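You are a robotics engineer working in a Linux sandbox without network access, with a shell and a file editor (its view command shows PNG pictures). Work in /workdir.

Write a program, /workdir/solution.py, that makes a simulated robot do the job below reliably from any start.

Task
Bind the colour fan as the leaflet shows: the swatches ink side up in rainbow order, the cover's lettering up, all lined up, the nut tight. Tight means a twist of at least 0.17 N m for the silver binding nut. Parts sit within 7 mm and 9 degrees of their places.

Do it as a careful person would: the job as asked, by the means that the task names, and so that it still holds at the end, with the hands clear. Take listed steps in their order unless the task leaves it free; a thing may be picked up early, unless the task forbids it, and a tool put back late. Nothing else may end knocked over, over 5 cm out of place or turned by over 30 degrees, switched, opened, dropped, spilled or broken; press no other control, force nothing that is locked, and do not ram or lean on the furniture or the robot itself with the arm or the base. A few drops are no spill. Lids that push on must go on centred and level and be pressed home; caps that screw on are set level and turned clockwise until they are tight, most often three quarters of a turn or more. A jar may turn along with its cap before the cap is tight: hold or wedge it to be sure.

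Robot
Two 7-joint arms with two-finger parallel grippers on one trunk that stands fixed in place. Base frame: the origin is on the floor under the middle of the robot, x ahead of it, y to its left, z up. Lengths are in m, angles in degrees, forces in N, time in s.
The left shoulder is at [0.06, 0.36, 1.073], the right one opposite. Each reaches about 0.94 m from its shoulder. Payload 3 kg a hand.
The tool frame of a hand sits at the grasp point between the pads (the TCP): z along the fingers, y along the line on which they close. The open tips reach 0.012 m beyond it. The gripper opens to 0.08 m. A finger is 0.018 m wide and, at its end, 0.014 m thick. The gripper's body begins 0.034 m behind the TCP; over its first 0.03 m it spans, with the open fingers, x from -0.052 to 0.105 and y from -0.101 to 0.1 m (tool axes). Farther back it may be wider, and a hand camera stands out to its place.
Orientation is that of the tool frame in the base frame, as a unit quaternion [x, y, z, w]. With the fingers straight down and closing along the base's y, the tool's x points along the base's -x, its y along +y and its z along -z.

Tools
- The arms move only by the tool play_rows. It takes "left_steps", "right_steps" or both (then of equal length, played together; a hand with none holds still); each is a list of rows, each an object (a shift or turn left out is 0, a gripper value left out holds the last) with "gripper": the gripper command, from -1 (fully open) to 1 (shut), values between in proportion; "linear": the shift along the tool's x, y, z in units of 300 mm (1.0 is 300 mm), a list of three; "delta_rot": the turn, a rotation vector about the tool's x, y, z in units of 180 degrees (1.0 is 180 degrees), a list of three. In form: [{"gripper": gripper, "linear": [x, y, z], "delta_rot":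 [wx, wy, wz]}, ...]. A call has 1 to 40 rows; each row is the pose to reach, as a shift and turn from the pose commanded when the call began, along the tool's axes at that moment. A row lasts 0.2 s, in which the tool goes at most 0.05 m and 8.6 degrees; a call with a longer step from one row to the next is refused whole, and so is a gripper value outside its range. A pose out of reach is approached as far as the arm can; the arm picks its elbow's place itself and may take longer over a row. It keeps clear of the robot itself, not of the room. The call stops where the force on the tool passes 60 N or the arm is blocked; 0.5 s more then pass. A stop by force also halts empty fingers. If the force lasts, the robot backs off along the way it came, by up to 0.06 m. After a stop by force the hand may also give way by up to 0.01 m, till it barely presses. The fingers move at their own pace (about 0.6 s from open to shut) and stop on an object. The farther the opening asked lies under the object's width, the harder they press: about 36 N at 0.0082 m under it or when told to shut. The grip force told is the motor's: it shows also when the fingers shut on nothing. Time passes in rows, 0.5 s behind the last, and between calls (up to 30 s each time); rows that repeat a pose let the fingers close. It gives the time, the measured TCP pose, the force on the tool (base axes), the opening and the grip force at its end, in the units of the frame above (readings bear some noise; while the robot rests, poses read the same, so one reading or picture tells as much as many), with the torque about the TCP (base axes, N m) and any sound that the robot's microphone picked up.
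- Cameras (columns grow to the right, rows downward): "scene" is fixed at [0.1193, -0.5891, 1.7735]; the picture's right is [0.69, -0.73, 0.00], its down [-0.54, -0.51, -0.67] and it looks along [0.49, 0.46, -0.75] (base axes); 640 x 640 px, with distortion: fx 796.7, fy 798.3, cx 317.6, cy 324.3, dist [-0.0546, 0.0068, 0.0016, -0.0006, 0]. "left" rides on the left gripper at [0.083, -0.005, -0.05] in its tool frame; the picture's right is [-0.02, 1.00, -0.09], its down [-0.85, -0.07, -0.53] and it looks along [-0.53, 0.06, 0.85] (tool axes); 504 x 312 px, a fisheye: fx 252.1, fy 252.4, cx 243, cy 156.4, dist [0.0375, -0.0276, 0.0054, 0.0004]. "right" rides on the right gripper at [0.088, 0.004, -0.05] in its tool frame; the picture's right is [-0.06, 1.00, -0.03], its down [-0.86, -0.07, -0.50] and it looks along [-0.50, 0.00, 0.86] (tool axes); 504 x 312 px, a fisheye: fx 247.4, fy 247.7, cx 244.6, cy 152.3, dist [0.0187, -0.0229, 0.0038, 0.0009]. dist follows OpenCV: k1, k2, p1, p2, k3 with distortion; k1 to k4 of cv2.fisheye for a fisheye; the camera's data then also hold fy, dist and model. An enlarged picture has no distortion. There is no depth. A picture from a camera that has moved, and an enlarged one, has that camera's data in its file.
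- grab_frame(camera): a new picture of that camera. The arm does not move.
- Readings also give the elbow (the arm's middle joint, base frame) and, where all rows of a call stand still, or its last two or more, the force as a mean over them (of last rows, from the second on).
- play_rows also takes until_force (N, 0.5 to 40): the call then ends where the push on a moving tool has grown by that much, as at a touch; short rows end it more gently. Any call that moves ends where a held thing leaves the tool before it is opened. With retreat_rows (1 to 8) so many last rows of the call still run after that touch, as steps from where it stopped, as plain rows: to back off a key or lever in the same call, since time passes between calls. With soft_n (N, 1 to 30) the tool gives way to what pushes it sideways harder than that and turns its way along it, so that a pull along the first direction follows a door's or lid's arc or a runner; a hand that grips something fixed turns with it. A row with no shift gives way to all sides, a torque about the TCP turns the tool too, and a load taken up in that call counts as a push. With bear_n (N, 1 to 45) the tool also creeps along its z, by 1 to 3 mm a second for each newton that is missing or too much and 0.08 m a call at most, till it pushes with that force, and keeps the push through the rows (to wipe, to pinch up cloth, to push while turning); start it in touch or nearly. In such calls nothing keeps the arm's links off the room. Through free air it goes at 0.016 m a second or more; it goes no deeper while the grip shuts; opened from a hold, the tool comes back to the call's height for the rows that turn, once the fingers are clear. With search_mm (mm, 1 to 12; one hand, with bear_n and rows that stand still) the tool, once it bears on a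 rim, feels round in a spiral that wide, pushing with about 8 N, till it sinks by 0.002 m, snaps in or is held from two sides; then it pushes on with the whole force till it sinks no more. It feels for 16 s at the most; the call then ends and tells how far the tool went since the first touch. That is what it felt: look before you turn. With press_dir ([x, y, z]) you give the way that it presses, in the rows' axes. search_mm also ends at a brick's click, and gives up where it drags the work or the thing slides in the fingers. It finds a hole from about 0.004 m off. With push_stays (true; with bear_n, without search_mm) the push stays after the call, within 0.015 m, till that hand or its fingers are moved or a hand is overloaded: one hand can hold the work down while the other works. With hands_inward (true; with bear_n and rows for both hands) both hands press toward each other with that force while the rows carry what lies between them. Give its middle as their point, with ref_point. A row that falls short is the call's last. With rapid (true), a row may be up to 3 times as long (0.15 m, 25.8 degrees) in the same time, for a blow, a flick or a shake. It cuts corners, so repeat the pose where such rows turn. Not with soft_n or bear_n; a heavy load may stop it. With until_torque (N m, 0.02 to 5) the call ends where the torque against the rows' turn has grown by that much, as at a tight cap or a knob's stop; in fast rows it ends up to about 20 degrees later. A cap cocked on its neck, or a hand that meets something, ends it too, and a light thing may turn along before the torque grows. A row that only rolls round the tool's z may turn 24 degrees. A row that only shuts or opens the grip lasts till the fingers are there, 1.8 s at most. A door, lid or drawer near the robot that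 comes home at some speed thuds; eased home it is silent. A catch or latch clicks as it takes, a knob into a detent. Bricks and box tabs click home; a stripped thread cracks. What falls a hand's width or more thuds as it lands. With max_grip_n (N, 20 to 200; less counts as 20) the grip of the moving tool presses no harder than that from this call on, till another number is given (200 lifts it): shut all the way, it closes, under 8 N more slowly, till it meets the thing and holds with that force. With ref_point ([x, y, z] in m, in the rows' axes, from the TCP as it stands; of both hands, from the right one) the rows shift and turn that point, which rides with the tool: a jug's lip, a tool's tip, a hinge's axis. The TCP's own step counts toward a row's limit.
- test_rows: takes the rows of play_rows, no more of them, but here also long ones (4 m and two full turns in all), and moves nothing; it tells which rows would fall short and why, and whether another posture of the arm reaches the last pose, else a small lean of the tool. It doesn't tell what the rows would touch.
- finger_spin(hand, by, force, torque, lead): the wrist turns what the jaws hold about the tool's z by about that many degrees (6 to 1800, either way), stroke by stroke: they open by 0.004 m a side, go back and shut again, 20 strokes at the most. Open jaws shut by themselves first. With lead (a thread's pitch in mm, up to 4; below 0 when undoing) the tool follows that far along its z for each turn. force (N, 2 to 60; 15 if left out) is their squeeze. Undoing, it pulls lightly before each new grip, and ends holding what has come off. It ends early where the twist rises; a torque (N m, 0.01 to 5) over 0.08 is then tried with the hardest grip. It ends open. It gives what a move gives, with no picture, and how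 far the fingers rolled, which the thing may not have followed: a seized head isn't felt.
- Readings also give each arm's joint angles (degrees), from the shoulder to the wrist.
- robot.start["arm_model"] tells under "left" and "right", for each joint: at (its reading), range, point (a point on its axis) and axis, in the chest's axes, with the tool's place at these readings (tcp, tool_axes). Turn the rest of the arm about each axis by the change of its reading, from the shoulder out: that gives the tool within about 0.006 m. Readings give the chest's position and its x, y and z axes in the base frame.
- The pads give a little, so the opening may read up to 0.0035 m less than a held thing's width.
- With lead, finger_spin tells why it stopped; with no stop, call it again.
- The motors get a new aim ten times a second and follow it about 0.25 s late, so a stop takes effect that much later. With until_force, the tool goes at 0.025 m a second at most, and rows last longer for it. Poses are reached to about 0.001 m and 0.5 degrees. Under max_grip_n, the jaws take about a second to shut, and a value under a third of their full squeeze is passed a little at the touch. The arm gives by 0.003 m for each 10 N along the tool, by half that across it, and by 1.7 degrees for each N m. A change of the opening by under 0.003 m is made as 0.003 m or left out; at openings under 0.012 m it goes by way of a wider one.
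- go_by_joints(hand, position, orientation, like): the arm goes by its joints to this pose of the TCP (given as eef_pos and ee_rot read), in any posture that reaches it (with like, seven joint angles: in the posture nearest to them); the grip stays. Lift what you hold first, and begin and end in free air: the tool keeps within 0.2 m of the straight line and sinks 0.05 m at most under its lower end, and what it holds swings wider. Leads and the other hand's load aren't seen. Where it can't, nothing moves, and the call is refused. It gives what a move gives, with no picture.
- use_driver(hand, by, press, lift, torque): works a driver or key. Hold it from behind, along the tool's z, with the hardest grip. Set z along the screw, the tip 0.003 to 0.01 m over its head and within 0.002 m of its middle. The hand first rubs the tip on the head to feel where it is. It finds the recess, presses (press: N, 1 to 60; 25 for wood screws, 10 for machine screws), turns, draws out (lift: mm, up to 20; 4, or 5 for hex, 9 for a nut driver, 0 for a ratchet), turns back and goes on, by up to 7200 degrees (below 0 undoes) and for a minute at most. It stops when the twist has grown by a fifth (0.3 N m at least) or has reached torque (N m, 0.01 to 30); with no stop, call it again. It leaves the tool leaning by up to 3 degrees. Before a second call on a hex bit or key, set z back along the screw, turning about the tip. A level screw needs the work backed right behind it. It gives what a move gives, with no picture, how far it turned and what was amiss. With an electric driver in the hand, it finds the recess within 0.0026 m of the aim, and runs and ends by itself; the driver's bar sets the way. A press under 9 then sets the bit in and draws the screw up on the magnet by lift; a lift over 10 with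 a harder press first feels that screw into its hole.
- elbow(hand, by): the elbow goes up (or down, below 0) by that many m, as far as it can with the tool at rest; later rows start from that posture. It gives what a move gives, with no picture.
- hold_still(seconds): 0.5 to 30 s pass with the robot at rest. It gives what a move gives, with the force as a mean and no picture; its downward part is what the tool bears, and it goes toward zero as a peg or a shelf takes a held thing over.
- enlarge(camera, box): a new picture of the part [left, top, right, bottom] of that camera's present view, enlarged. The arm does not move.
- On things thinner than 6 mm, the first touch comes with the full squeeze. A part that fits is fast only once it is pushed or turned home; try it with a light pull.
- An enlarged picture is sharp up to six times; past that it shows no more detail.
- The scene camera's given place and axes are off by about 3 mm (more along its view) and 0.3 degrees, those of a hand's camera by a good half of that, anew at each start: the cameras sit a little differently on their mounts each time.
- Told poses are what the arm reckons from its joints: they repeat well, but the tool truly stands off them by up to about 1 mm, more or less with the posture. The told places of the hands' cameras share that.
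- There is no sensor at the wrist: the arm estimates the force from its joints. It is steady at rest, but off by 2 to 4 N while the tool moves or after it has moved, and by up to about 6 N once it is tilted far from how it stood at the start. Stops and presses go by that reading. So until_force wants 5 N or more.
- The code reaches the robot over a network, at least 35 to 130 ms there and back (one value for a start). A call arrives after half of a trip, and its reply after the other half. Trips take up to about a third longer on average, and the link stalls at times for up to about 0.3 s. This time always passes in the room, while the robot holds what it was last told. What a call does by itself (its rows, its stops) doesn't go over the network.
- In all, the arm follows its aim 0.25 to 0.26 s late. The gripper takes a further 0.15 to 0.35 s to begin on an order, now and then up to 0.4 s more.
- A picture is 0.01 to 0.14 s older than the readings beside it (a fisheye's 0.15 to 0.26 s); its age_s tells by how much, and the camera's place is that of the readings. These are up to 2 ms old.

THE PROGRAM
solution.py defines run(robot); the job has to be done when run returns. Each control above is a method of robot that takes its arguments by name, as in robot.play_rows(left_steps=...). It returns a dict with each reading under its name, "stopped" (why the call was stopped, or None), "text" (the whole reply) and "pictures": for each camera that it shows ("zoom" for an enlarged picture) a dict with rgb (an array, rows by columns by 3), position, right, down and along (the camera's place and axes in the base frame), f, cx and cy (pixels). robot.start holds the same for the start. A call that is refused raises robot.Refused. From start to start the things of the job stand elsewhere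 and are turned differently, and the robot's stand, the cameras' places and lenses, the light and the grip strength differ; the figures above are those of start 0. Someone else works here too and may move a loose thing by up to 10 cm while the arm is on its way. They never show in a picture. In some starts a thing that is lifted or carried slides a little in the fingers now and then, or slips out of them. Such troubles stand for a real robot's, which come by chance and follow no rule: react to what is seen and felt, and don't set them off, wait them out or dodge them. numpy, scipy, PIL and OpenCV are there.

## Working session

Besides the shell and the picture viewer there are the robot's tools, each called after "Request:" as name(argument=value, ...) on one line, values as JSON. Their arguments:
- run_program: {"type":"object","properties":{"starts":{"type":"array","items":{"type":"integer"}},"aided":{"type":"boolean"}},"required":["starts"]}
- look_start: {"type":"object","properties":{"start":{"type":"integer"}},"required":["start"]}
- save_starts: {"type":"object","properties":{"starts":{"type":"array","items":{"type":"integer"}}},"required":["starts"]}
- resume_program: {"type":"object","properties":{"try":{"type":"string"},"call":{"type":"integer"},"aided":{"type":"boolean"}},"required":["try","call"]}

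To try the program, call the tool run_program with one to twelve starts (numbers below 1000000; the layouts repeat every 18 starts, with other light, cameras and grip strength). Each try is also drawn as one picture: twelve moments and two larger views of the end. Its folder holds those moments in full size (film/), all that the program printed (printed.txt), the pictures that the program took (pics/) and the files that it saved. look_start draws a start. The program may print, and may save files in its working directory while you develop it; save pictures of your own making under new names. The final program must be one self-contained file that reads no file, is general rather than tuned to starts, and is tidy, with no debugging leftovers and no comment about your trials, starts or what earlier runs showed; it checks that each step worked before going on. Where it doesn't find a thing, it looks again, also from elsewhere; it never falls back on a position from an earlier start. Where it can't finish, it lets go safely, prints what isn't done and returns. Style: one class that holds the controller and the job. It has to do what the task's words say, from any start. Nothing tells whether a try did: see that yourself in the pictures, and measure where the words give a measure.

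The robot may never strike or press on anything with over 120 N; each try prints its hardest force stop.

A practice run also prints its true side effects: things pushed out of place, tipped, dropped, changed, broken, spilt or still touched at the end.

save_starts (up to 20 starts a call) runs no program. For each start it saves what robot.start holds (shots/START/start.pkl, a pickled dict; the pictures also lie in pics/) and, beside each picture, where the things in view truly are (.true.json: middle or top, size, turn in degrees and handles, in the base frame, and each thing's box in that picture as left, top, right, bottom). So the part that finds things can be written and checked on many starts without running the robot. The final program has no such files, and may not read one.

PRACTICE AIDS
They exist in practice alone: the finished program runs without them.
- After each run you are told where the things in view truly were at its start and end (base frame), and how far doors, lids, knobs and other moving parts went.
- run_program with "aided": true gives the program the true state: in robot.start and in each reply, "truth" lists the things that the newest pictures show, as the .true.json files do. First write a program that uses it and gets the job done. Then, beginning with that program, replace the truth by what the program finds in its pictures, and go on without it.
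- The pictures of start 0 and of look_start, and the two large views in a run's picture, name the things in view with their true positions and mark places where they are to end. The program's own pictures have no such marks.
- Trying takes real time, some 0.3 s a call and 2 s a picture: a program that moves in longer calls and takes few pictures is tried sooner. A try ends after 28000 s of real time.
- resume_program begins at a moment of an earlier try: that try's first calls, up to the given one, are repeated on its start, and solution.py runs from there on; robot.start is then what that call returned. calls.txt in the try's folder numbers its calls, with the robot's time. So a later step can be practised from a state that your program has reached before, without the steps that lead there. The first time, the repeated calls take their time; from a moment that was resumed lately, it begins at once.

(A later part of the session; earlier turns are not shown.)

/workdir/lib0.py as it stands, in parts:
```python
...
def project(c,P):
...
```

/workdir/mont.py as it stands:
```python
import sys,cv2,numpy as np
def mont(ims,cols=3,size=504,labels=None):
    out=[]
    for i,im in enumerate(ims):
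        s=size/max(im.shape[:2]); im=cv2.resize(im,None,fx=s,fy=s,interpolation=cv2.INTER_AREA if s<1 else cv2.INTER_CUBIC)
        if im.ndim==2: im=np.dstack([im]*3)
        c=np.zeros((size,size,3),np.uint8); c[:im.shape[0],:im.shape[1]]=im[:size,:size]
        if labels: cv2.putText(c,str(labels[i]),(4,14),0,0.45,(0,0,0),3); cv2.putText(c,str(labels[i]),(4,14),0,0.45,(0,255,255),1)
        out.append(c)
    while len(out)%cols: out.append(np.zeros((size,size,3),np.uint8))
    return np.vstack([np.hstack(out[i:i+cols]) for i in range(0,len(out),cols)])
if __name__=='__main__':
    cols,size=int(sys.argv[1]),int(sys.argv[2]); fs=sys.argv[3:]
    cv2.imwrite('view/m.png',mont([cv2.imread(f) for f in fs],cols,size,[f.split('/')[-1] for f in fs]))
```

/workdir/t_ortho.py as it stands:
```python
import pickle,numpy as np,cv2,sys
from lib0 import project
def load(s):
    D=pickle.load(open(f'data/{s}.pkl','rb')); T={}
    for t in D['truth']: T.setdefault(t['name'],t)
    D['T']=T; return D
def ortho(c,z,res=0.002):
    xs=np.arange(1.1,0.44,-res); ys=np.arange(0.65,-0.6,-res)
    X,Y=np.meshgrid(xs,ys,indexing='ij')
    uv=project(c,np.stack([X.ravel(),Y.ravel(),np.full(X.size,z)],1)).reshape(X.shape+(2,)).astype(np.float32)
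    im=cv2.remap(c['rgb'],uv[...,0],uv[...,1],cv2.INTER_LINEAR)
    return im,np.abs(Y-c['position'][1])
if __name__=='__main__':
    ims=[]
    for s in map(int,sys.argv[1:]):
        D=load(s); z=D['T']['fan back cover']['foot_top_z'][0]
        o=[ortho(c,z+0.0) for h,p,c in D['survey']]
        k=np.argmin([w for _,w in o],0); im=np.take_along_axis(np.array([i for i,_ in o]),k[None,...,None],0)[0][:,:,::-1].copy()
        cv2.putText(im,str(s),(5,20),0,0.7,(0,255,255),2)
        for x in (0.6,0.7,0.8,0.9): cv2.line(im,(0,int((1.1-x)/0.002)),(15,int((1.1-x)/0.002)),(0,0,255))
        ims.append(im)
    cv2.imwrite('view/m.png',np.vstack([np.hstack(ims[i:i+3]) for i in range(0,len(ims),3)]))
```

View /workdir/view/m.png

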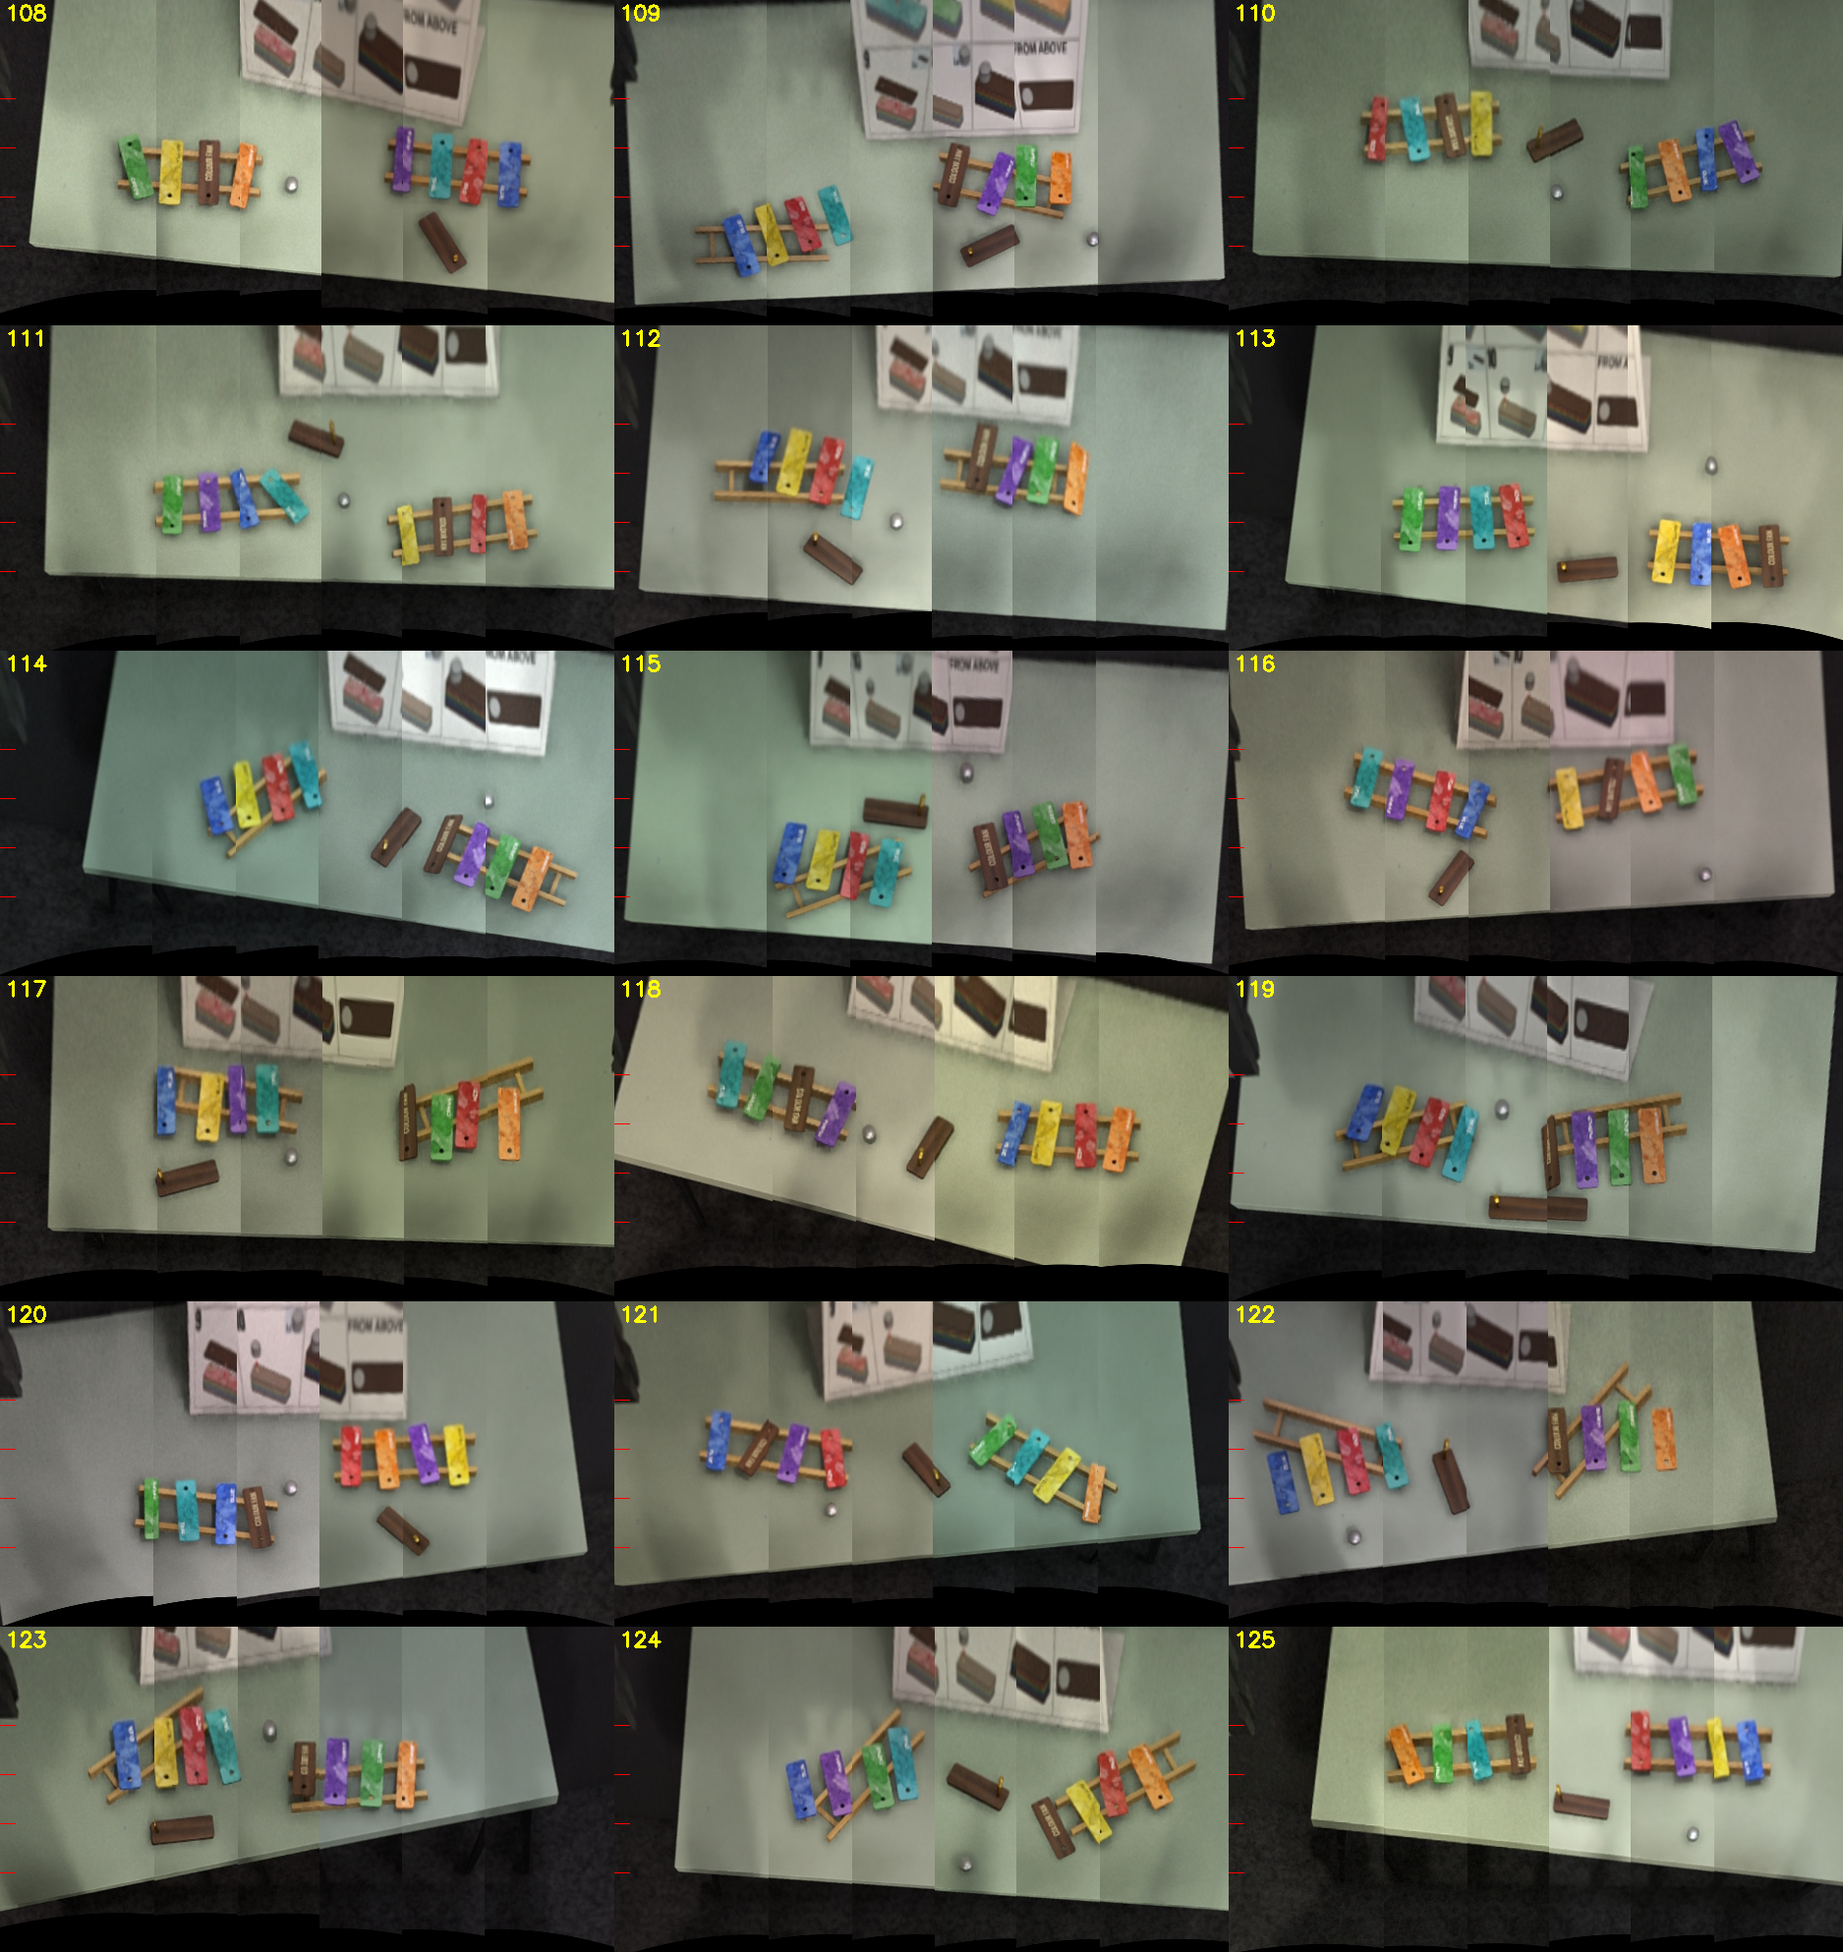

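```bash
cd /workdir; cat > t_close.py <<'E'
from t_ortho import *
from mont import mont
ims=[];lab=[]
for s,names in ((112,['orange','teal','back','nut']),(114,['front','blue']),(115,['green','nut']),(117,['front','green']),(119,['front','nut']),(123,['front','red']),(124,['teal','yellow']),(122,['orange','nut'])):
    D=load(s)
    for n in names:
        for h,p,c,name in D['close']:
            if n in name: ims.append(c['rgb'][::-1,::-1,::-1]); lab.append(f'{s} {name}'); break
cv2.imwrite('view/m.png',mont(ims,6,320,lab))
E
python3 t_close.py
cat > t_col.py <<'E'
from t_ortho import *
names=['purple','blue','teal','green','yellow','orange','red','front','back']
cols=[(200,0,150),(255,80,0),(200,200,0),(0,200,0),(0,230,230),(0,140,255),(0,0,255),(40,60,120),(90,90,120)]
W=900; img=np.full((W,W,3),255,np.uint8)
def feat(rgb):
    l=np.log(rgb.astype(np.float32)+8); return np.stack([l[...,0]-l[...,1],l[...,2]-l[...,1],l.mean(-1)],-1)
S={n:[] for n in names+['rack']}
for s in range(108,126):
    D=load(s)
    for h,p,c in D['survey']:
        f=feat(cv2.GaussianBlur(c['rgb'],(0,0),0.8)); z=D['T']['fan back cover']['foot_top_z'][0]
        X,Y=np.meshgrid(np.arange(.65,.9,.005),c['position'][1]+np.arange(-.25,.25,.005))
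        def samp(P):
            u=np.round(project(c,P)).astype(int); ok=(u[:,0]>=0)&(u[:,0]<504)&(u[:,1]>=0)&(u[:,1]<312); return f[u[ok,1],u[ok,0]]
        tab=np.median(samp(np.stack([X.ravel(),Y.ravel(),np.full(X.size,z)],1)),0)
        for n in names:
            t=[t for k,t in D['T'].items() if n in k][0]
            if abs(t['centre'][1]-c['position'][1])>0.13: continue
            a,b=np.random.uniform(-.4,.4,(2,60))*np.array(t['size'][:2])[:,None]; y=np.radians(t['yaw'])
            P=np.array(t['centre'])+np.stack([a*np.cos(y)-b*np.sin(y),a*np.sin(y)+b*np.cos(y),0*a-(0.017 if n=='back' else 0)],1)
            S[n].append(samp(P)-tab)
        al=samp(np.stack([X.ravel(),Y.ravel(),np.full(X.size,z)],1))-tab
        for q in al[::2]: cv2.circle(img,(int(W/2+q[0]*260),int(W/2-q[1]*260)),0,(170,170,170))
for n,col in zip(names,cols):
    A=np.vstack(S[n]); print(n,np.round(np.median(A,0),2),np.round(np.percentile(A,[10,90],axis=0),2).tolist())
    for q in A: cv2.circle(img,(int(W/2+q[0]*260),int(W/2-q[1]*260)),1,col,-1)
for k in (-1,-.5,0,.5,1): cv2.line(img,(int(W/2+k*260),0),(int(W/2+k*260),W),(0,0,0)); cv2.line(img,(0,int(W/2+k*260)),(W,int(W/2+k*260)),(0,0,0))
cv2.imwrite('view/c.png',img)
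E
python3 t_col.py
```

```text
purple [ 0.42  0.8  -0.2 ] [[0.28, 0.52, -0.45], [0.52, 0.96, 0.11]]
blue [-0.23  0.57 -0.16] [[-0.33, 0.44, -0.39], [-0.13, 0.73, 0.1]]
teal [-0.79  0.12 -0.21] [[-0.98, 0.06, -0.44], [-0.49, 0.18, 0.07]]
green [-0.44 -0.46 -0.31] [[-0.62, -0.68, -0.56], [-0.24, -0.24, 0.02]]
yellow [ 0.16 -0.84 -0.03] [[0.13, -1.13, -0.25], [0.19, -0.59, 0.16]]
orange [ 0.44 -0.41 -0.04] [[0.37, -0.64, -0.27], [0.55, -0.29, 0.16]]
red [ 0.81  0.09 -0.27] [[0.57, 0.01, -0.54], [1.06, 0.15, -0.01]]
front [ 0.31 -0.13 -0.57] [[0.17, -0.2, -0.76], [0.37, -0.07, -0.08]]
back [ 0.32 -0.09 -0.75] [[0.27, -0.21, -0.92], [0.37, -0.03, -0.55]]
```

View /workdir/view/m.png

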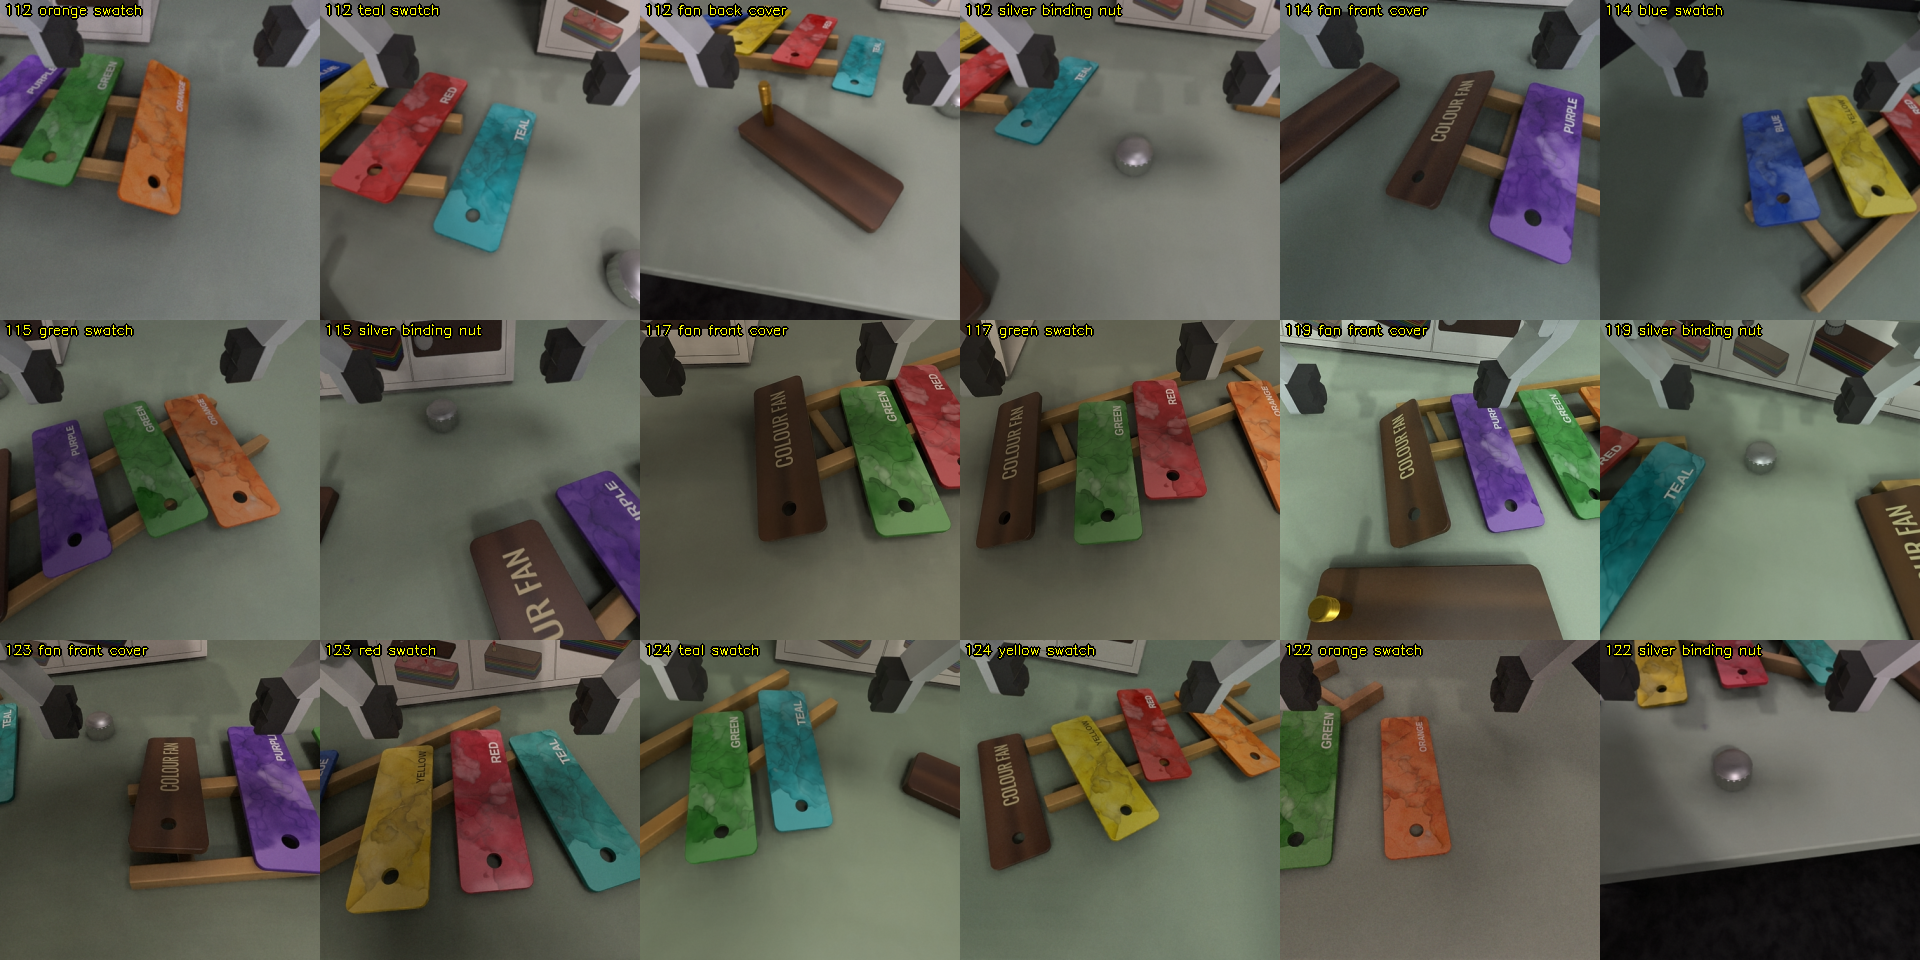

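View /workdir/view/c.png

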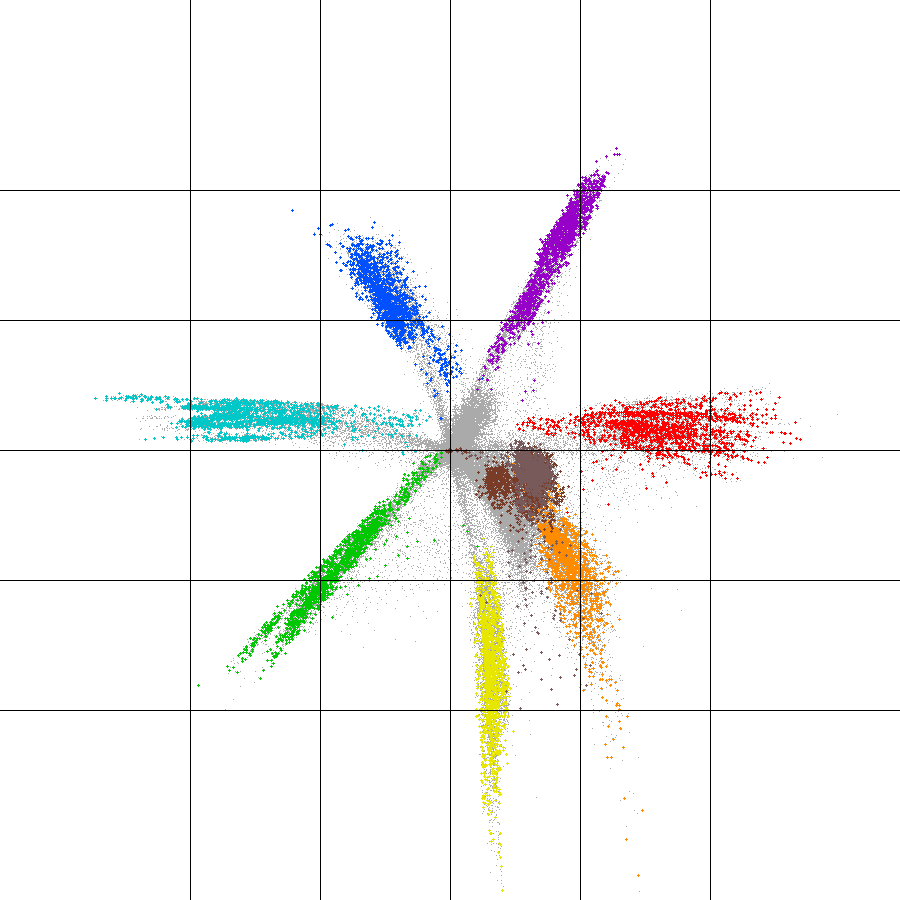

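```bash
cd /workdir; mkdir -p src; cat > src/a_head.py <<'E'
"""Binds the colour fan: seven swatches and the front cover go onto the back cover's post, then the nut."""
from types import SimpleNamespace

import cv2
import numpy as np
from scipy.spatial.transform import Rotation

ORDER = ("purple", "blue", "teal", "green", "yellow", "orange", "red", "front cover")
BACK = "back cover"
NUT = "nut"
HANDS = ("left", "right")
SIDE = {"left": 1, "right": -1}
UP = np.array([0.0, 0.0, 1.0])
FLIP = np.diag([1.0, -1.0, -1.0])

# The parts' shapes in m at a scale of 1; the scale itself is measured.
# A plate's frame lies in the middle of its top face, with x toward the hole or post and z up.
LENGTH, WIDTH, CORNER = 0.120, 0.040, 0.005
HOLE_X, HOLE_RADIUS = 0.045, 0.00425
THICKNESS = {**dict.fromkeys(ORDER, 0.003), "front cover": 0.004, BACK: 0.006}
POST_TOP, POST_RADIUS = 0.045, 0.00375
NUT_RADIUS, NUT_RIM, NUT_TOP = 0.0125, 0.015, 0.018
RACK_TOP = 0.015

# Colours against the table's: log(R/G) and log(B/G), their spread along and across
# that direction, then log brightness and its spread.
COLOURS = {
    "purple": (0.42, 0.78, 0.22, 0.07, -0.25, 0.45),
    "blue": (-0.23, 0.57, 0.17, 0.07, -0.2, 0.45),
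    "teal": (-0.75, 0.12, 0.24, 0.07, -0.25, 0.45),
    "green": (-0.43, -0.45, 0.22, 0.06, -0.3, 0.45),
    "yellow": (0.16, -0.85, 0.22, 0.05, -0.1, 0.4),
    "orange": (0.47, -0.45, 0.15, 0.06, -0.05, 0.3),
    "red": (0.81, 0.08, 0.2, 0.07, -0.3, 0.45),
    "brown": (0.31, -0.10, 0.06, 0.06, -0.7, 0.3),
    "wood": (0.25, -0.32, 0.08, 0.04, -0.15, 0.35),
    "grey": (0.07, 0.11, 0.05, 0.04, -0.3, 0.8),
    "table": (0.0, -0.001, 0.04, 0.04, -0.1, 0.35),
}
PAINT = {**{name: name for name in ORDER}, "front cover": "brown", BACK: "brown"}


E
cat > src/b_vision.py <<'E'
def turn(axis, degrees):
    return Rotation.from_euler(axis, degrees, degrees=True).as_matrix()


def heading(axes):
    """Direction of a frame's x axis, seen from above."""
    return float(np.degrees(np.arctan2(axes[1, 0], axes[0, 0])))


def wrap(degrees):
    return (degrees + 180.0) % 360.0 - 180.0


def angle_between(axes_a, axes_b):
    return float(np.degrees(Rotation.from_matrix(axes_a.T @ axes_b).magnitude()))


def unit(vectors):
    return vectors / np.maximum(np.linalg.norm(vectors, axis=-1, keepdims=True), 1e-12)


def frame(p, axes, **more):
    return SimpleNamespace(p=np.array(p, float), R=np.array(axes, float), **more)


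def place(pose, points):
    """Points given in a frame, in the base frame."""
    return np.asarray(points, float) @ pose.R.T + pose.p


def lattice(xs, ys, zs):
    return np.stack(np.meshgrid(xs, ys, zs, indexing="ij"), -1).astype(float)


def ring(count):
    angles = np.arange(count) * 2 * np.pi / count
    return np.stack([np.cos(angles), np.sin(angles), np.zeros(count)], 1)


def project(view, points):
    """Pixels (column, row) at which a view shows points of the base frame."""
    x, y, z = np.moveaxis((points - view.p) @ view.R, -1, 0)
    if view.fisheye is None:
        gain = 1 / np.maximum(z, 1e-4)
    else:
        radius = np.maximum(np.hypot(x, y), 1e-9)
        theta = np.arctan2(radius, z)
        gain = theta * np.polyval([*view.fisheye[::-1], 1.0], theta ** 2) / radius
    return np.stack([x * gain, y * gain], -1) * view.focal + view.centre


def sample(image, pixels):
    """Bilinear values of an image at pixels; zero outside of it."""
    grid = np.clip(pixels, -1e4, 1e4).astype(np.float32).reshape(-1, pixels.shape[-2], 2)
    values = cv2.remap(image, grid, None, cv2.INTER_LINEAR)
    return values.reshape(pixels.shape[:-1] + image.shape[2:])


def seen(view, image, points):
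    return sample(image, project(view, points))


def make_view(picture, tool, opening, table_points):
    """A hand camera's picture with its lens, its colour classes and the part that the hand leaves clear."""
    view = frame(picture["position"], np.stack([picture[key] for key in ("right", "down", "along")], 1), tool=tool)
    view.focal = np.array([picture["f"], picture.get("fy", picture["f"])])
    view.centre = np.array([picture["cx"], picture["cy"]])
    view.fisheye = picture["dist"] if picture.get("model") == "fisheye" else None
    view.rgb = cv2.GaussianBlur(np.asarray(picture["rgb"], np.float32), (0, 0), 0.8)

    clear = np.zeros(view.rgb.shape[:2], np.uint8)
    clear[3:-3, 3:-3] = 1
    parts = [lattice([-0.03, 0.021], np.linspace(-0.1, 0.1, 9), [-0.045, -0.034])]
    for side in (-1, 1):
        parts.append(lattice([-0.011, 0.011], side * (opening / 2 + np.array([-0.002, 0.016])), [-0.008, 0.014]))
        parts.append(lattice([-0.013, 0.013], side * (opening / 2 + np.array([0.005, 0.027])), [-0.036, -0.005]))
    for part in parts:
        pixels = np.clip(project(view, place(tool, part.reshape(-1, 3))), -2000, 2000)
        cv2.fillConvexPoly(clear, cv2.convexHull(pixels.astype(np.int32)), 0)
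    view.clear = clear.astype(np.float32)

    logs = np.log(view.rgb + 8)
    tint = np.dstack([logs[..., 0] - logs[..., 1], logs[..., 2] - logs[..., 1], logs.mean(-1)])
    table = seen(view, tint, table_points)[seen(view, view.clear, table_points) > 0.99]
    if len(table) < 30:
        table = tint[::6, ::6][clear[::6, ::6] > 0]
    table = table[::len(table) // 600 + 1]
    alike = np.linalg.norm(table[:, None, :2] - table[None, :, :2], axis=-1) < 0.04
    view.tint = tint - np.median(table[alike[alike.sum(1).argmax()]], axis=0)

    odds = {}
    for name, (a, b, along, across, light, light_spread) in COLOURS.items():
        ux, uy = (float(value) for value in unit(np.array([a, b])))
        da, db = view.tint[..., 0] - a, view.tint[..., 1] - b
        distance = (((da * ux + db * uy) / along) ** 2 + ((db * ux - da * uy) / across) ** 2
                    + ((view.tint[..., 2] - light) / light_spread) ** 2)
        odds[name] = (1 + distance / 8) ** -5.5 / (along * across * light_spread)
    total = sum(odds.values())
    view.share = {name: value / total for name, value in odds.items()}
    return view


def plate_outline(with_hole):
    """Points around a plate's top face and their outward normals, at a scale of 1."""
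    points, normals = [], []
    a, b = LENGTH / 2 - CORNER, WIDTH / 2 - CORNER
    for sign in (-1, 1):
        for x in np.linspace(-a, a, 44):
            points.append([x, sign * WIDTH / 2, 0])
            normals.append([0, sign, 0])
        for y in np.linspace(-b, b, 16):
            points.append([sign * LENGTH / 2, y, 0])
            normals.append([sign, 0, 0])
    for normal in ring(16):
        if abs(normal[0] * normal[1]) > 0.1:
            points.append(np.sign(normal) * [a, b, 0] + CORNER * normal)
            normals.append(normal)
    if with_hole:
        points.extend([HOLE_X, 0, 0] + HOLE_RADIUS * ring(24))
        normals.extend(-ring(24))
    return np.array(points, float), np.array(normals, float)


def find_edges(view, paint, points, normals, reach):
    """Where a colour ends near points of an outline: pixels, directions across the edge, and weights."""
    pixels = project(view, points)
    along = project(view, points + 1e-4 * normals[1]) - pixels
    across = unit(np.stack([along[:, 1], -along[:, 0]], 1))
    across *= np.sign(np.sum(across * (project(view, points + 1e-4 * normals[0]) - pixels), 1))[:, None]
    span = np.maximum(2.5, reach * view.focal[0] / np.linalg.norm(points - view.p, axis=1))
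    steps = np.arange(-np.ceil(span.max()) - 4, np.ceil(span.max()) + 4.1, 0.5)
    lines = pixels[:, None] + steps[:, None] * across[:, None]
    kernel = np.r_[np.ones(6), 0, -np.ones(6)][None] / 6
    drop = cv2.filter2D(sample(view.share[paint], lines), -1, kernel, borderType=cv2.BORDER_REPLICATE)
    drop *= cv2.erode(sample(view.clear, lines), np.ones((1, 9), np.uint8)) > 0.99
    best = np.argmax(drop * np.clip(1.5 - (steps / span[:, None]) ** 2, 0, 1.4), axis=1)
    rows = np.arange(len(points))
    slope = np.linalg.norm(np.gradient(sample(view.rgb, lines), axis=1), axis=-1)
    offset = steps[best]
    for _ in range(3):
        pull = slope ** 3 * np.exp(-0.5 * ((steps - offset[:, None]) / 1.2) ** 2) + 1e-9
        offset = pull @ steps / pull.sum(1)
    return pixels + offset[:, None] * across, across, np.clip((drop[rows, best] - 0.3) / 0.4, 0, 1)


def fit_plate(views, plate, reaches=(0.008, 0.005, 0.003, 0.0015, 0.001), free_scale=False, with_hole=False):
    """Moves a plate until its outline lies on the edges in the views; its support tells how well it does."""
    outline, outward = plate_outline(with_hole)

    def moved(change):
        axes = plate.R @ Rotation.from_rotvec(change[3:6]).as_matrix()
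        return frame(plate.p + change[:3], axes, name=plate.name, scale=plate.scale + change[6])

    def misses(change):
        pose = moved(change)
        return np.concatenate([np.sum((project(view, place(pose, local * pose.scale)) - pixels) * across, 1)
                               for view, local, pixels, across, _ in found]) + change[7]

    leeway = np.array([0.005, 0.005, 0.003, 0.1, 0.1, 0.1, 0.02 if free_scale else 1e-7, 0.3 if free_scale else 1e-4])
    for reach in reaches:
        found, visible = [], 0.0
        normals = outward @ plate.R.T, np.cross(UP, outward) @ plate.R.T
        for view in views:
            facing = np.sum((view.p - place(plate, outline * plate.scale)) * normals[0], 1) > 0
            local = outline - np.outer(facing, UP) * THICKNESS[plate.name]
            points = place(plate, local * plate.scale)
            found.append((view, local, *find_edges(view, PAINT[plate.name], points, normals, reach)))
            visible += seen(view, view.clear, points).sum()
        trust = np.concatenate([item[-1] for item in found])
        slack = np.concatenate([np.full(len(outline), max(0.7, 0.3 * reach * view.focal[0] / np.linalg.norm(plate.p - view.p)))
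                                for view in views])
        change = np.zeros(8)
        start = misses(change)
        slopes = np.stack([(misses(step) - start) / 1e-5 for step in 1e-5 * np.eye(8)], 1)
        for widen in (3, 2, 1, 1, 1):
            weights = trust / (1 + ((start + slopes @ change) / (widen * slack)) ** 2) / slack ** 2
            change = -np.linalg.solve((slopes.T * weights) @ slopes + np.diag(leeway ** -2.0), slopes.T @ (weights * start))
        hits = np.sum(trust * (np.abs(misses(change)) < 1.5))
        plate = moved(change)
    plate.support = float(hits / max(visible, 0.3 * len(outline)))
    return plate


E
cat > t_fit.py <<'E'
exec(open('src/a_head.py').read()+open('src/b_vision.py').read())
import pickle,sys,time
from mont import mont
def load(s):
    D=pickle.load(open(f'data/{s}.pkl','rb')); T={}
    for t in D['truth']: T[t['name'].replace('fan ','').replace(' swatch','').replace('silver binding ','')]=t
    D['T']=T; D['z']=T[BACK]['foot_top_z'][0]; D['s']=T[BACK]['size'][0]/0.12
    tp=lattice(np.arange(.64,.84,.008),np.arange(-.5,.5,.008),[D['z']]).reshape(-1,3)
    D['sv']=[make_view(c,frame(*p),0.08,tp) for h,p,c in D['survey']]
    D['cv']=[(n.replace('fan ','').replace(' swatch','').replace('silver binding ',''),h,make_view(c,frame(*p),0.08,tp)) for h,p,c,n in D['close']]
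    return D
def truth(D,n):
    t=D['T'][n]; p=np.array(t['centre']); p[2]=D['z']+0.006 if n==BACK else p[2]+0.0015
    return frame(p,turn('z',t['yaw']+180),name=n,scale=D['s'])
def draw(v,pl,im=None):
    if im is None: im=np.ascontiguousarray(v.rgb.astype(np.uint8)[:,:,::-1])
    o,_=plate_outline(True)
    for u in project(v,place(pl,o*pl.scale)):
        if abs(u).max()<3000: cv2.circle(im,(int(round(u[0])),int(round(u[1]))),0,(255,255,255))
    return im
if __name__=='__main__':
    ims=[];lab=[]
    for s in map(int,sys.argv[1:]):
        t0=time.time(); D=load(s); sc=[];out=[]
        for n,h,v in D['cv']:
            if n==NUT: continue
            t=truth(D,n); pl=fit_plate([v],t)
            out.append(f"{n[:3]}{h[0]} {np.round((pl.p-t.p)*1e3,1)} {np.degrees(np.arccos(pl.R[2,2])):.0f}/{D['T'][n]['tilt']} {pl.support:.2f}")
            vs=D['sv'][:3] if h=='left' else D['sv'][3:]
            p2=fit_plate(vs,t,free_scale=True); sc.append(p2.scale)
            if n!=BACK and len(ims)<12:
                g=lattice(np.arange(0.025,0.065,0.0001),np.arange(-.022,.022,.0001),[0])[:,:,0]
                ims.append(seen(v,v.rgb,place(pl,g*pl.scale))[:,:,::-1].astype(np.uint8))
        print(s,'scale',round(D['s'],3),np.round(np.median(sc),3),np.round(np.std(sc),3),round(time.time()-t0,1)); print('   ',' | '.join(out))
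    cv2.imwrite('view/m.png',mont(ims,4,440))
E
python3 t_fit.py 112 119 125
```

```text
112 scale 1.042 1.036 0.02 0.8
    teal [-0.9 -0.9  0.6] 0/0 0.99 | bacl [-2.5 -0.1  4.9] 2/0 0.95 | bacl [-1.2  0.1  5.9] 2/0 0.92 | redl [-2.  -0.6  1.2] 0/0 1.00 | yell [-1.6 -1.6  1.2] 0/0 1.00 | blul [-1.5 -1.7  1.8] 11/11 1.00 | fror [ 0.4 -0.1  1.8] 0/0 0.96 | purr [-0.1  0.5 -0.8] 0/0 1.00 | grer [ 0.7 -0.6 -0.3] 0/0 0.96 | orar [ 0.1 -0.7 -0.4] 28/28 0.98
119 scale 1.083 1.073 0.022 0.9
    bacl [-1.3 12.7  4.6] 2/0 0.96 | bacl [-3.1  0.1  4.9] 0/0 0.88 | teal [ 0.8 -2.4 -0.4] 10/10 1.00 | redl [ 0.3 -2.7 -0.3] 0/0 1.00 | yell [ 0.5 -2.6 -0.4] 0/0 0.94 | blul [ 0.5 -1.  -0.4] 9/9 1.00 | fror [ 0.6  1.8 -0.6] 33/32 0.95 | bacr [0.  0.9 2.1] 2/0 0.92 | bacr [-1.  -0.1  2.9] 1/0 0.95 | purr [ 1.4  1.1 -2.5] 11/10 1.00 | grer [ 1.1  0.5 -2.3] 10/10 0.99 | orar [ 1.4  1.9 -1.2] 9/9 0.94
125 scale 0.925 0.9 0.021 0.5
    frol [3.8 0.1 1. ] 0/0 0.83 | teal [ 4.2 -0.1 -0.3] 0/0 1.00 | grel [2.  0.9 1.4] 1/0 0.99 | oral [ 3.1  0.9 -1.4] 0/0 0.99 | bacr [-0.7 -0.1  3.2] 2/0 0.90 | bacr [-0.4 -1.   3.9] 0/0 0.79 | redr [ 0.2 -0.1  1.5] 0/0 0.99 | purr [0.9 1.7 1.4] 1/0 0.98 | yelr [0.1 0.4 2.9] 0/0 1.00 | blur [0.1 1.  1.5] 0/0 1.00
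```

View /workdir/view/m.png

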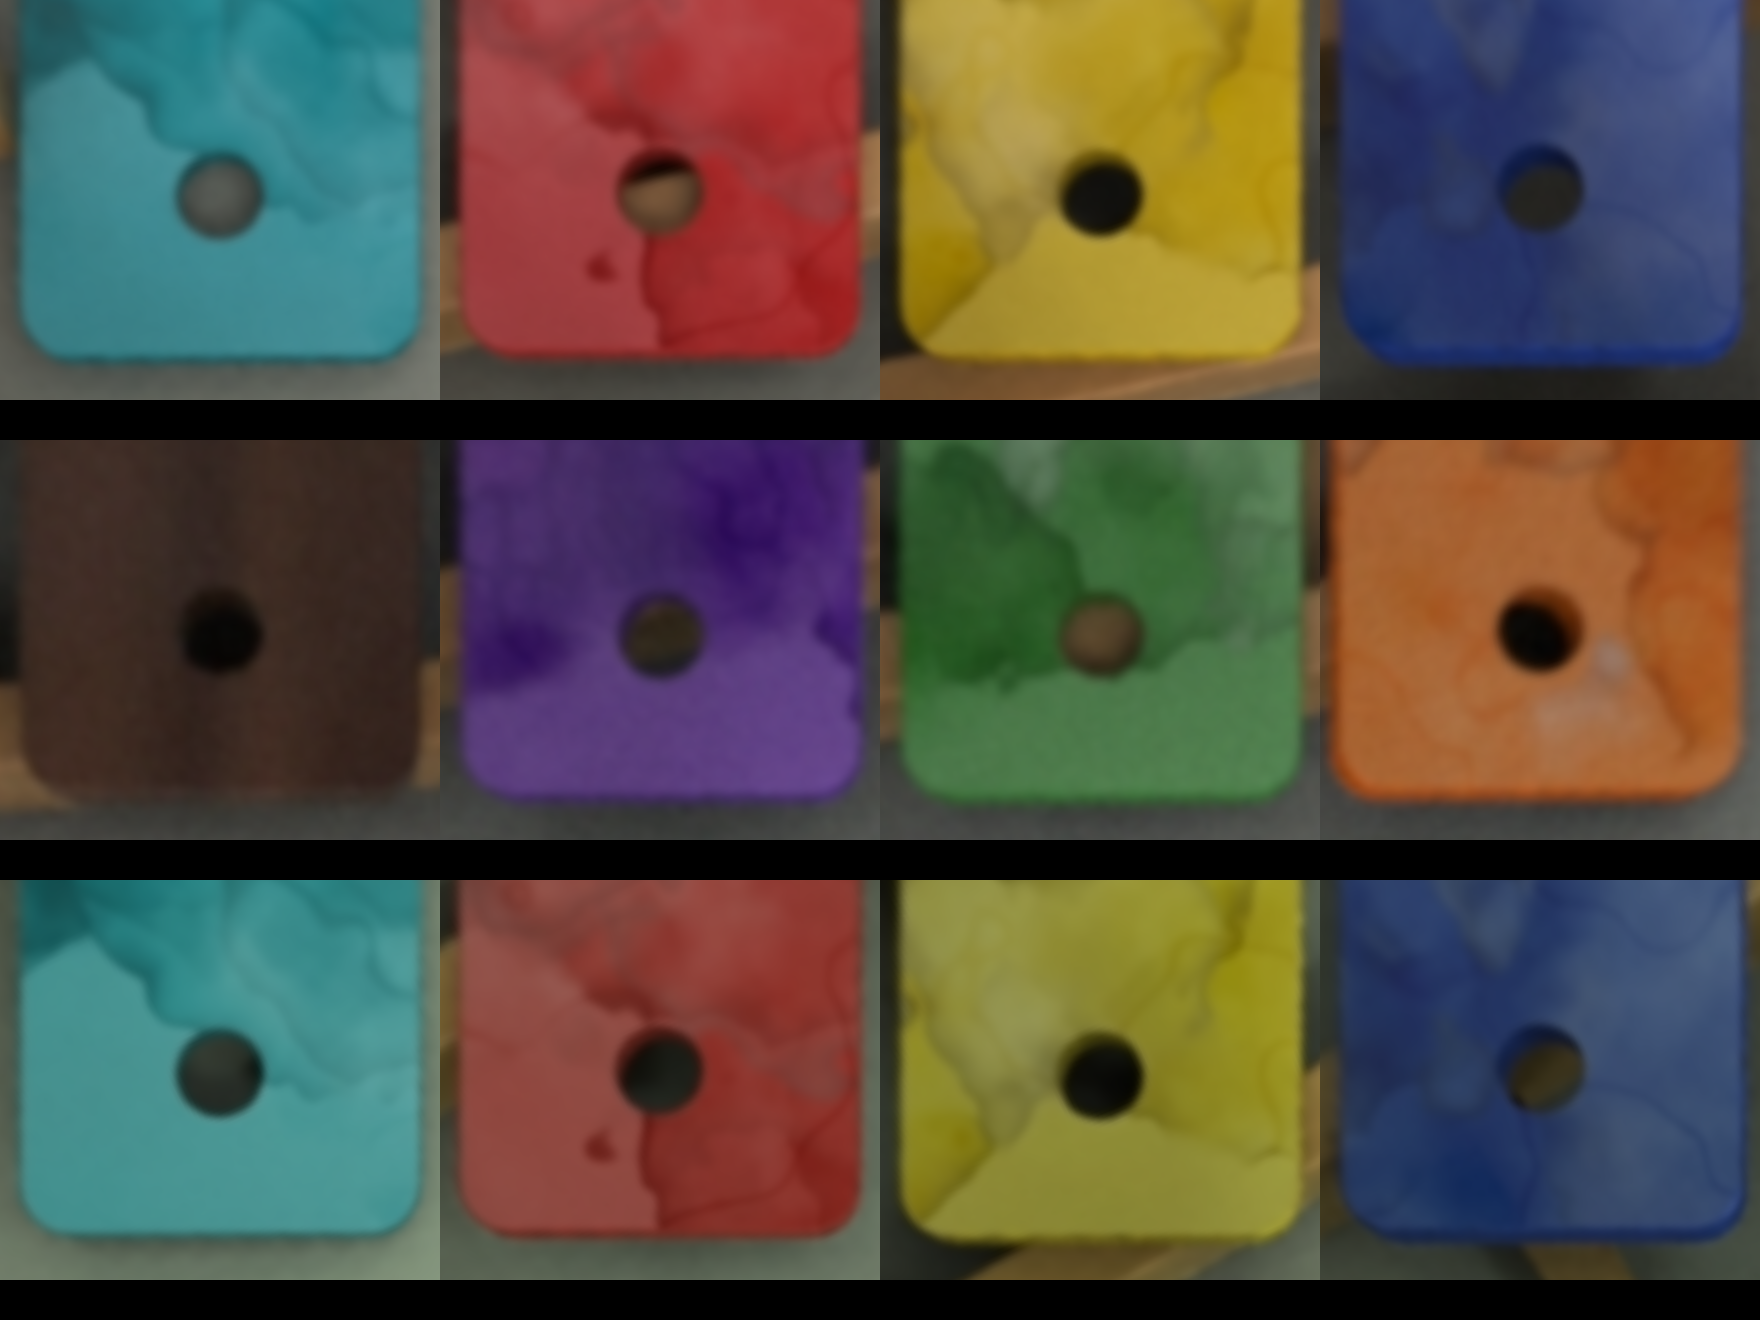

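```bash
cd /workdir; cat > exp_ctl.py <<'E'
import pickle
DOWN = np.diag([-1.0, 1.0, -1.0])
SHOULDER = {"left": np.array([0.06, 0.36, 1.073]), "right": np.array([0.06, -0.36, 1.073])}
def lean_and_roll(hand, pose):
    axis = np.cross(-UP, pose.R[:, 2])
    lean = unit(axis) * np.arccos(np.clip(-pose.R[2, 2], -1, 1))
    roll = heading(Rotation.from_rotvec(-lean).as_matrix() @ pose.R @ DOWN)
    out = pose.p - SHOULDER[hand]
    middle = np.degrees(np.arctan2(out[1], out[0])) - 45 * SIDE[hand]
    return lean, middle + wrap(roll - middle), wrap(roll - middle)
LOG=open('log.txt','w')
def log(*a): print(*a,file=LOG,flush=True)
class C:
    def __init__(s,robot):
        s.robot=robot; s.reading=robot.start; s.aim={h:s.tool(h) for h in HANDS}; s.T={}; s.note(robot.start); s.n=0
    def note(s,r):
        if 'left_eef_pos' in r: s.reading=r
        for t in r.get('truth',[]): s.T[t['name'].replace('fan ','').replace(' swatch','').replace('silver binding ','')]=t
        return r
    def call(s,name,**kw):
        r=s.note(getattr(s.robot,name)(**kw)); return r
    def tool(s,h): return frame(s.reading[h+'_eef_pos'],Rotation.from_quat(s.reading[h+'_ee_rot']).as_matrix())
    def state(s,h):
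        r=s.reading; t=s.tool(h)
        return f"{h} p {t.p} e {np.round((t.p-s.aim[h].p)*1e3,1)} yaw {heading(t.R@DOWN):.1f} F {r[h+'_contact_force']} M {r[h+'_moment']} w {r[h+'_width']} g {r[h+'_grasp_force']} t {r['clock']} {r['stopped']} "+' '.join(f'{k}:{v}' for k,v in r.items() if not k.startswith(('left_','right_','chest','left joints','right joints')) and k not in('text','stopped','clock','pictures','truth'))
    def move(s,hand,p,R=None,opening=None,step=0.04,settle=0,**opt):
        start=s.aim[hand]; goal=frame(p,start.R if R is None else R)
        l0,r0,_=lean_and_roll(hand,start); l1,r1,_=lean_and_roll(hand,goal)
        n=int(max(1,np.ceil(np.linalg.norm(goal.p-start.p)/step-1e-6),np.ceil((abs(r1-r0)+np.degrees(np.linalg.norm(l1-l0)))/8.4)))
        rows=[]
        for k in list(np.arange(1,n+1)/n)+[1]*settle:
            R=Rotation.from_rotvec(l0+k*(l1-l0)).as_matrix()@turn('z',r0+k*(r1-r0))@DOWN
            row={'linear':(start.R.T@(goal.p-start.p)*k/0.3).tolist(),'delta_rot':(Rotation.from_matrix(start.R.T@R).as_rotvec()/np.pi).tolist()}
            if opening is not None: row['gripper']=1-opening/0.04
            rows.append(row)
        r=s.call('play_rows',**{hand+'_steps':rows},**opt)
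        s.aim[hand]=goal; log('move',s.state(hand))
        t=s.tool(hand)
        if r['stopped'] or np.linalg.norm(t.p-goal.p)>0.004 or 'bear_n' in opt: s.aim[hand]=frame(t.p,goal.R if angle_between(t.R,goal.R)<1 else t.R)
        else: s.aim[hand]=frame(goal.p+0.3*(t.p-goal.p),goal.R)
        return r
    def grip(s,hand,opening,force=30):
        r=s.call('play_rows',**{hand+'_steps':[{'gripper':1-opening/0.04}]},max_grip_n=force); log('grip',s.state(hand)); return r[hand+'_width']
    def snap(s,hand,tag,box=(94,0,394,300)):
        pic=s.call('enlarge',camera=hand,box=list(box))['pictures']['zoom']
        tp=lattice(np.arange(.58,.84,.008),np.arange(-.5,.5,.008),[0.74]).reshape(-1,3)
        a=(pic,s.tool(hand),s.reading[hand+'_width'],tp); s.n+=1
        pickle.dump(a,open(f'v{s.n:03d}_{tag}.pkl','wb'))
        return make_view(*a)
    def truth(s,n):
        t=s.T[n]; p=np.array(t['centre']); p[2]=t['foot_top_z'][0]+0.008 if n==BACK else p[2]+0.0015
        return frame(p,turn('z',t['yaw']+180),name=n,scale=t['size'][0]/0.12)
E
cat src/a_head.py src/b_vision.py exp_ctl.py > solution.py; cat >> solution.py <<'E'
def run(robot):
    c=C(robot); h='right'; zt=c.T[BACK]['foot_top_z'][0]
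    c.move('left',[0.5,0.4,1.0],DOWN)
    b=c.truth(BACK); R=b.R@FLIP
    for d in ([0,0,0.08],[0,0.06,0.08],[0,-0.06,0.08],[0.04,0,0.06],[0.1,0,0.03]):
        c.move(h,place(b,d),R,settle=1); c.snap(h,'back')
    c.move(h,place(b,[0.1,0,0.08]),R)
    for n in ('purple',):
        pl=c.truth(n); R=pl.R@FLIP
        for d in ([0,0.05,0.07],[0,-0.05,0.07]):
            c.move(h,place(pl,d),R,settle=1); v=c.snap(h,n)
        pl=fit_plate([v],pl); log(pl)
        c.move(h,place(pl,[-0.012,0,0.03]),R,opening=0.052,settle=3)
        c.move(h,place(pl,[-0.012,0,0.005]),R,until_force=6,step=0.004)
        c.grip(h,0,20); c.grip(h,0,40); c.grip(h,0,200); c.grip(h,0,30)
        c.move(h,place(pl,[-0.012,0,0.07]),R); c.snap(h,'held')
        R=b.R@FLIP
        for d in ([-0.012,0.035,0.06],[-0.012,-0.035,0.06],[-0.012,0,0.052]):
            c.move(h,place(b,d),R,settle=1); c.snap(h,'post')
    c.move(h,[0.55,-0.1,1.0],DOWN)
    c.move(h,[0.55,-0.05,1.0],turn('x',50)@DOWN)
    c.move('left',[0.55,0.15,1.02],turn('z',-90)@turn('y',-60)@DOWN,settle=1)
    c.snap('left','under')
E
```

```text
(no output)
```

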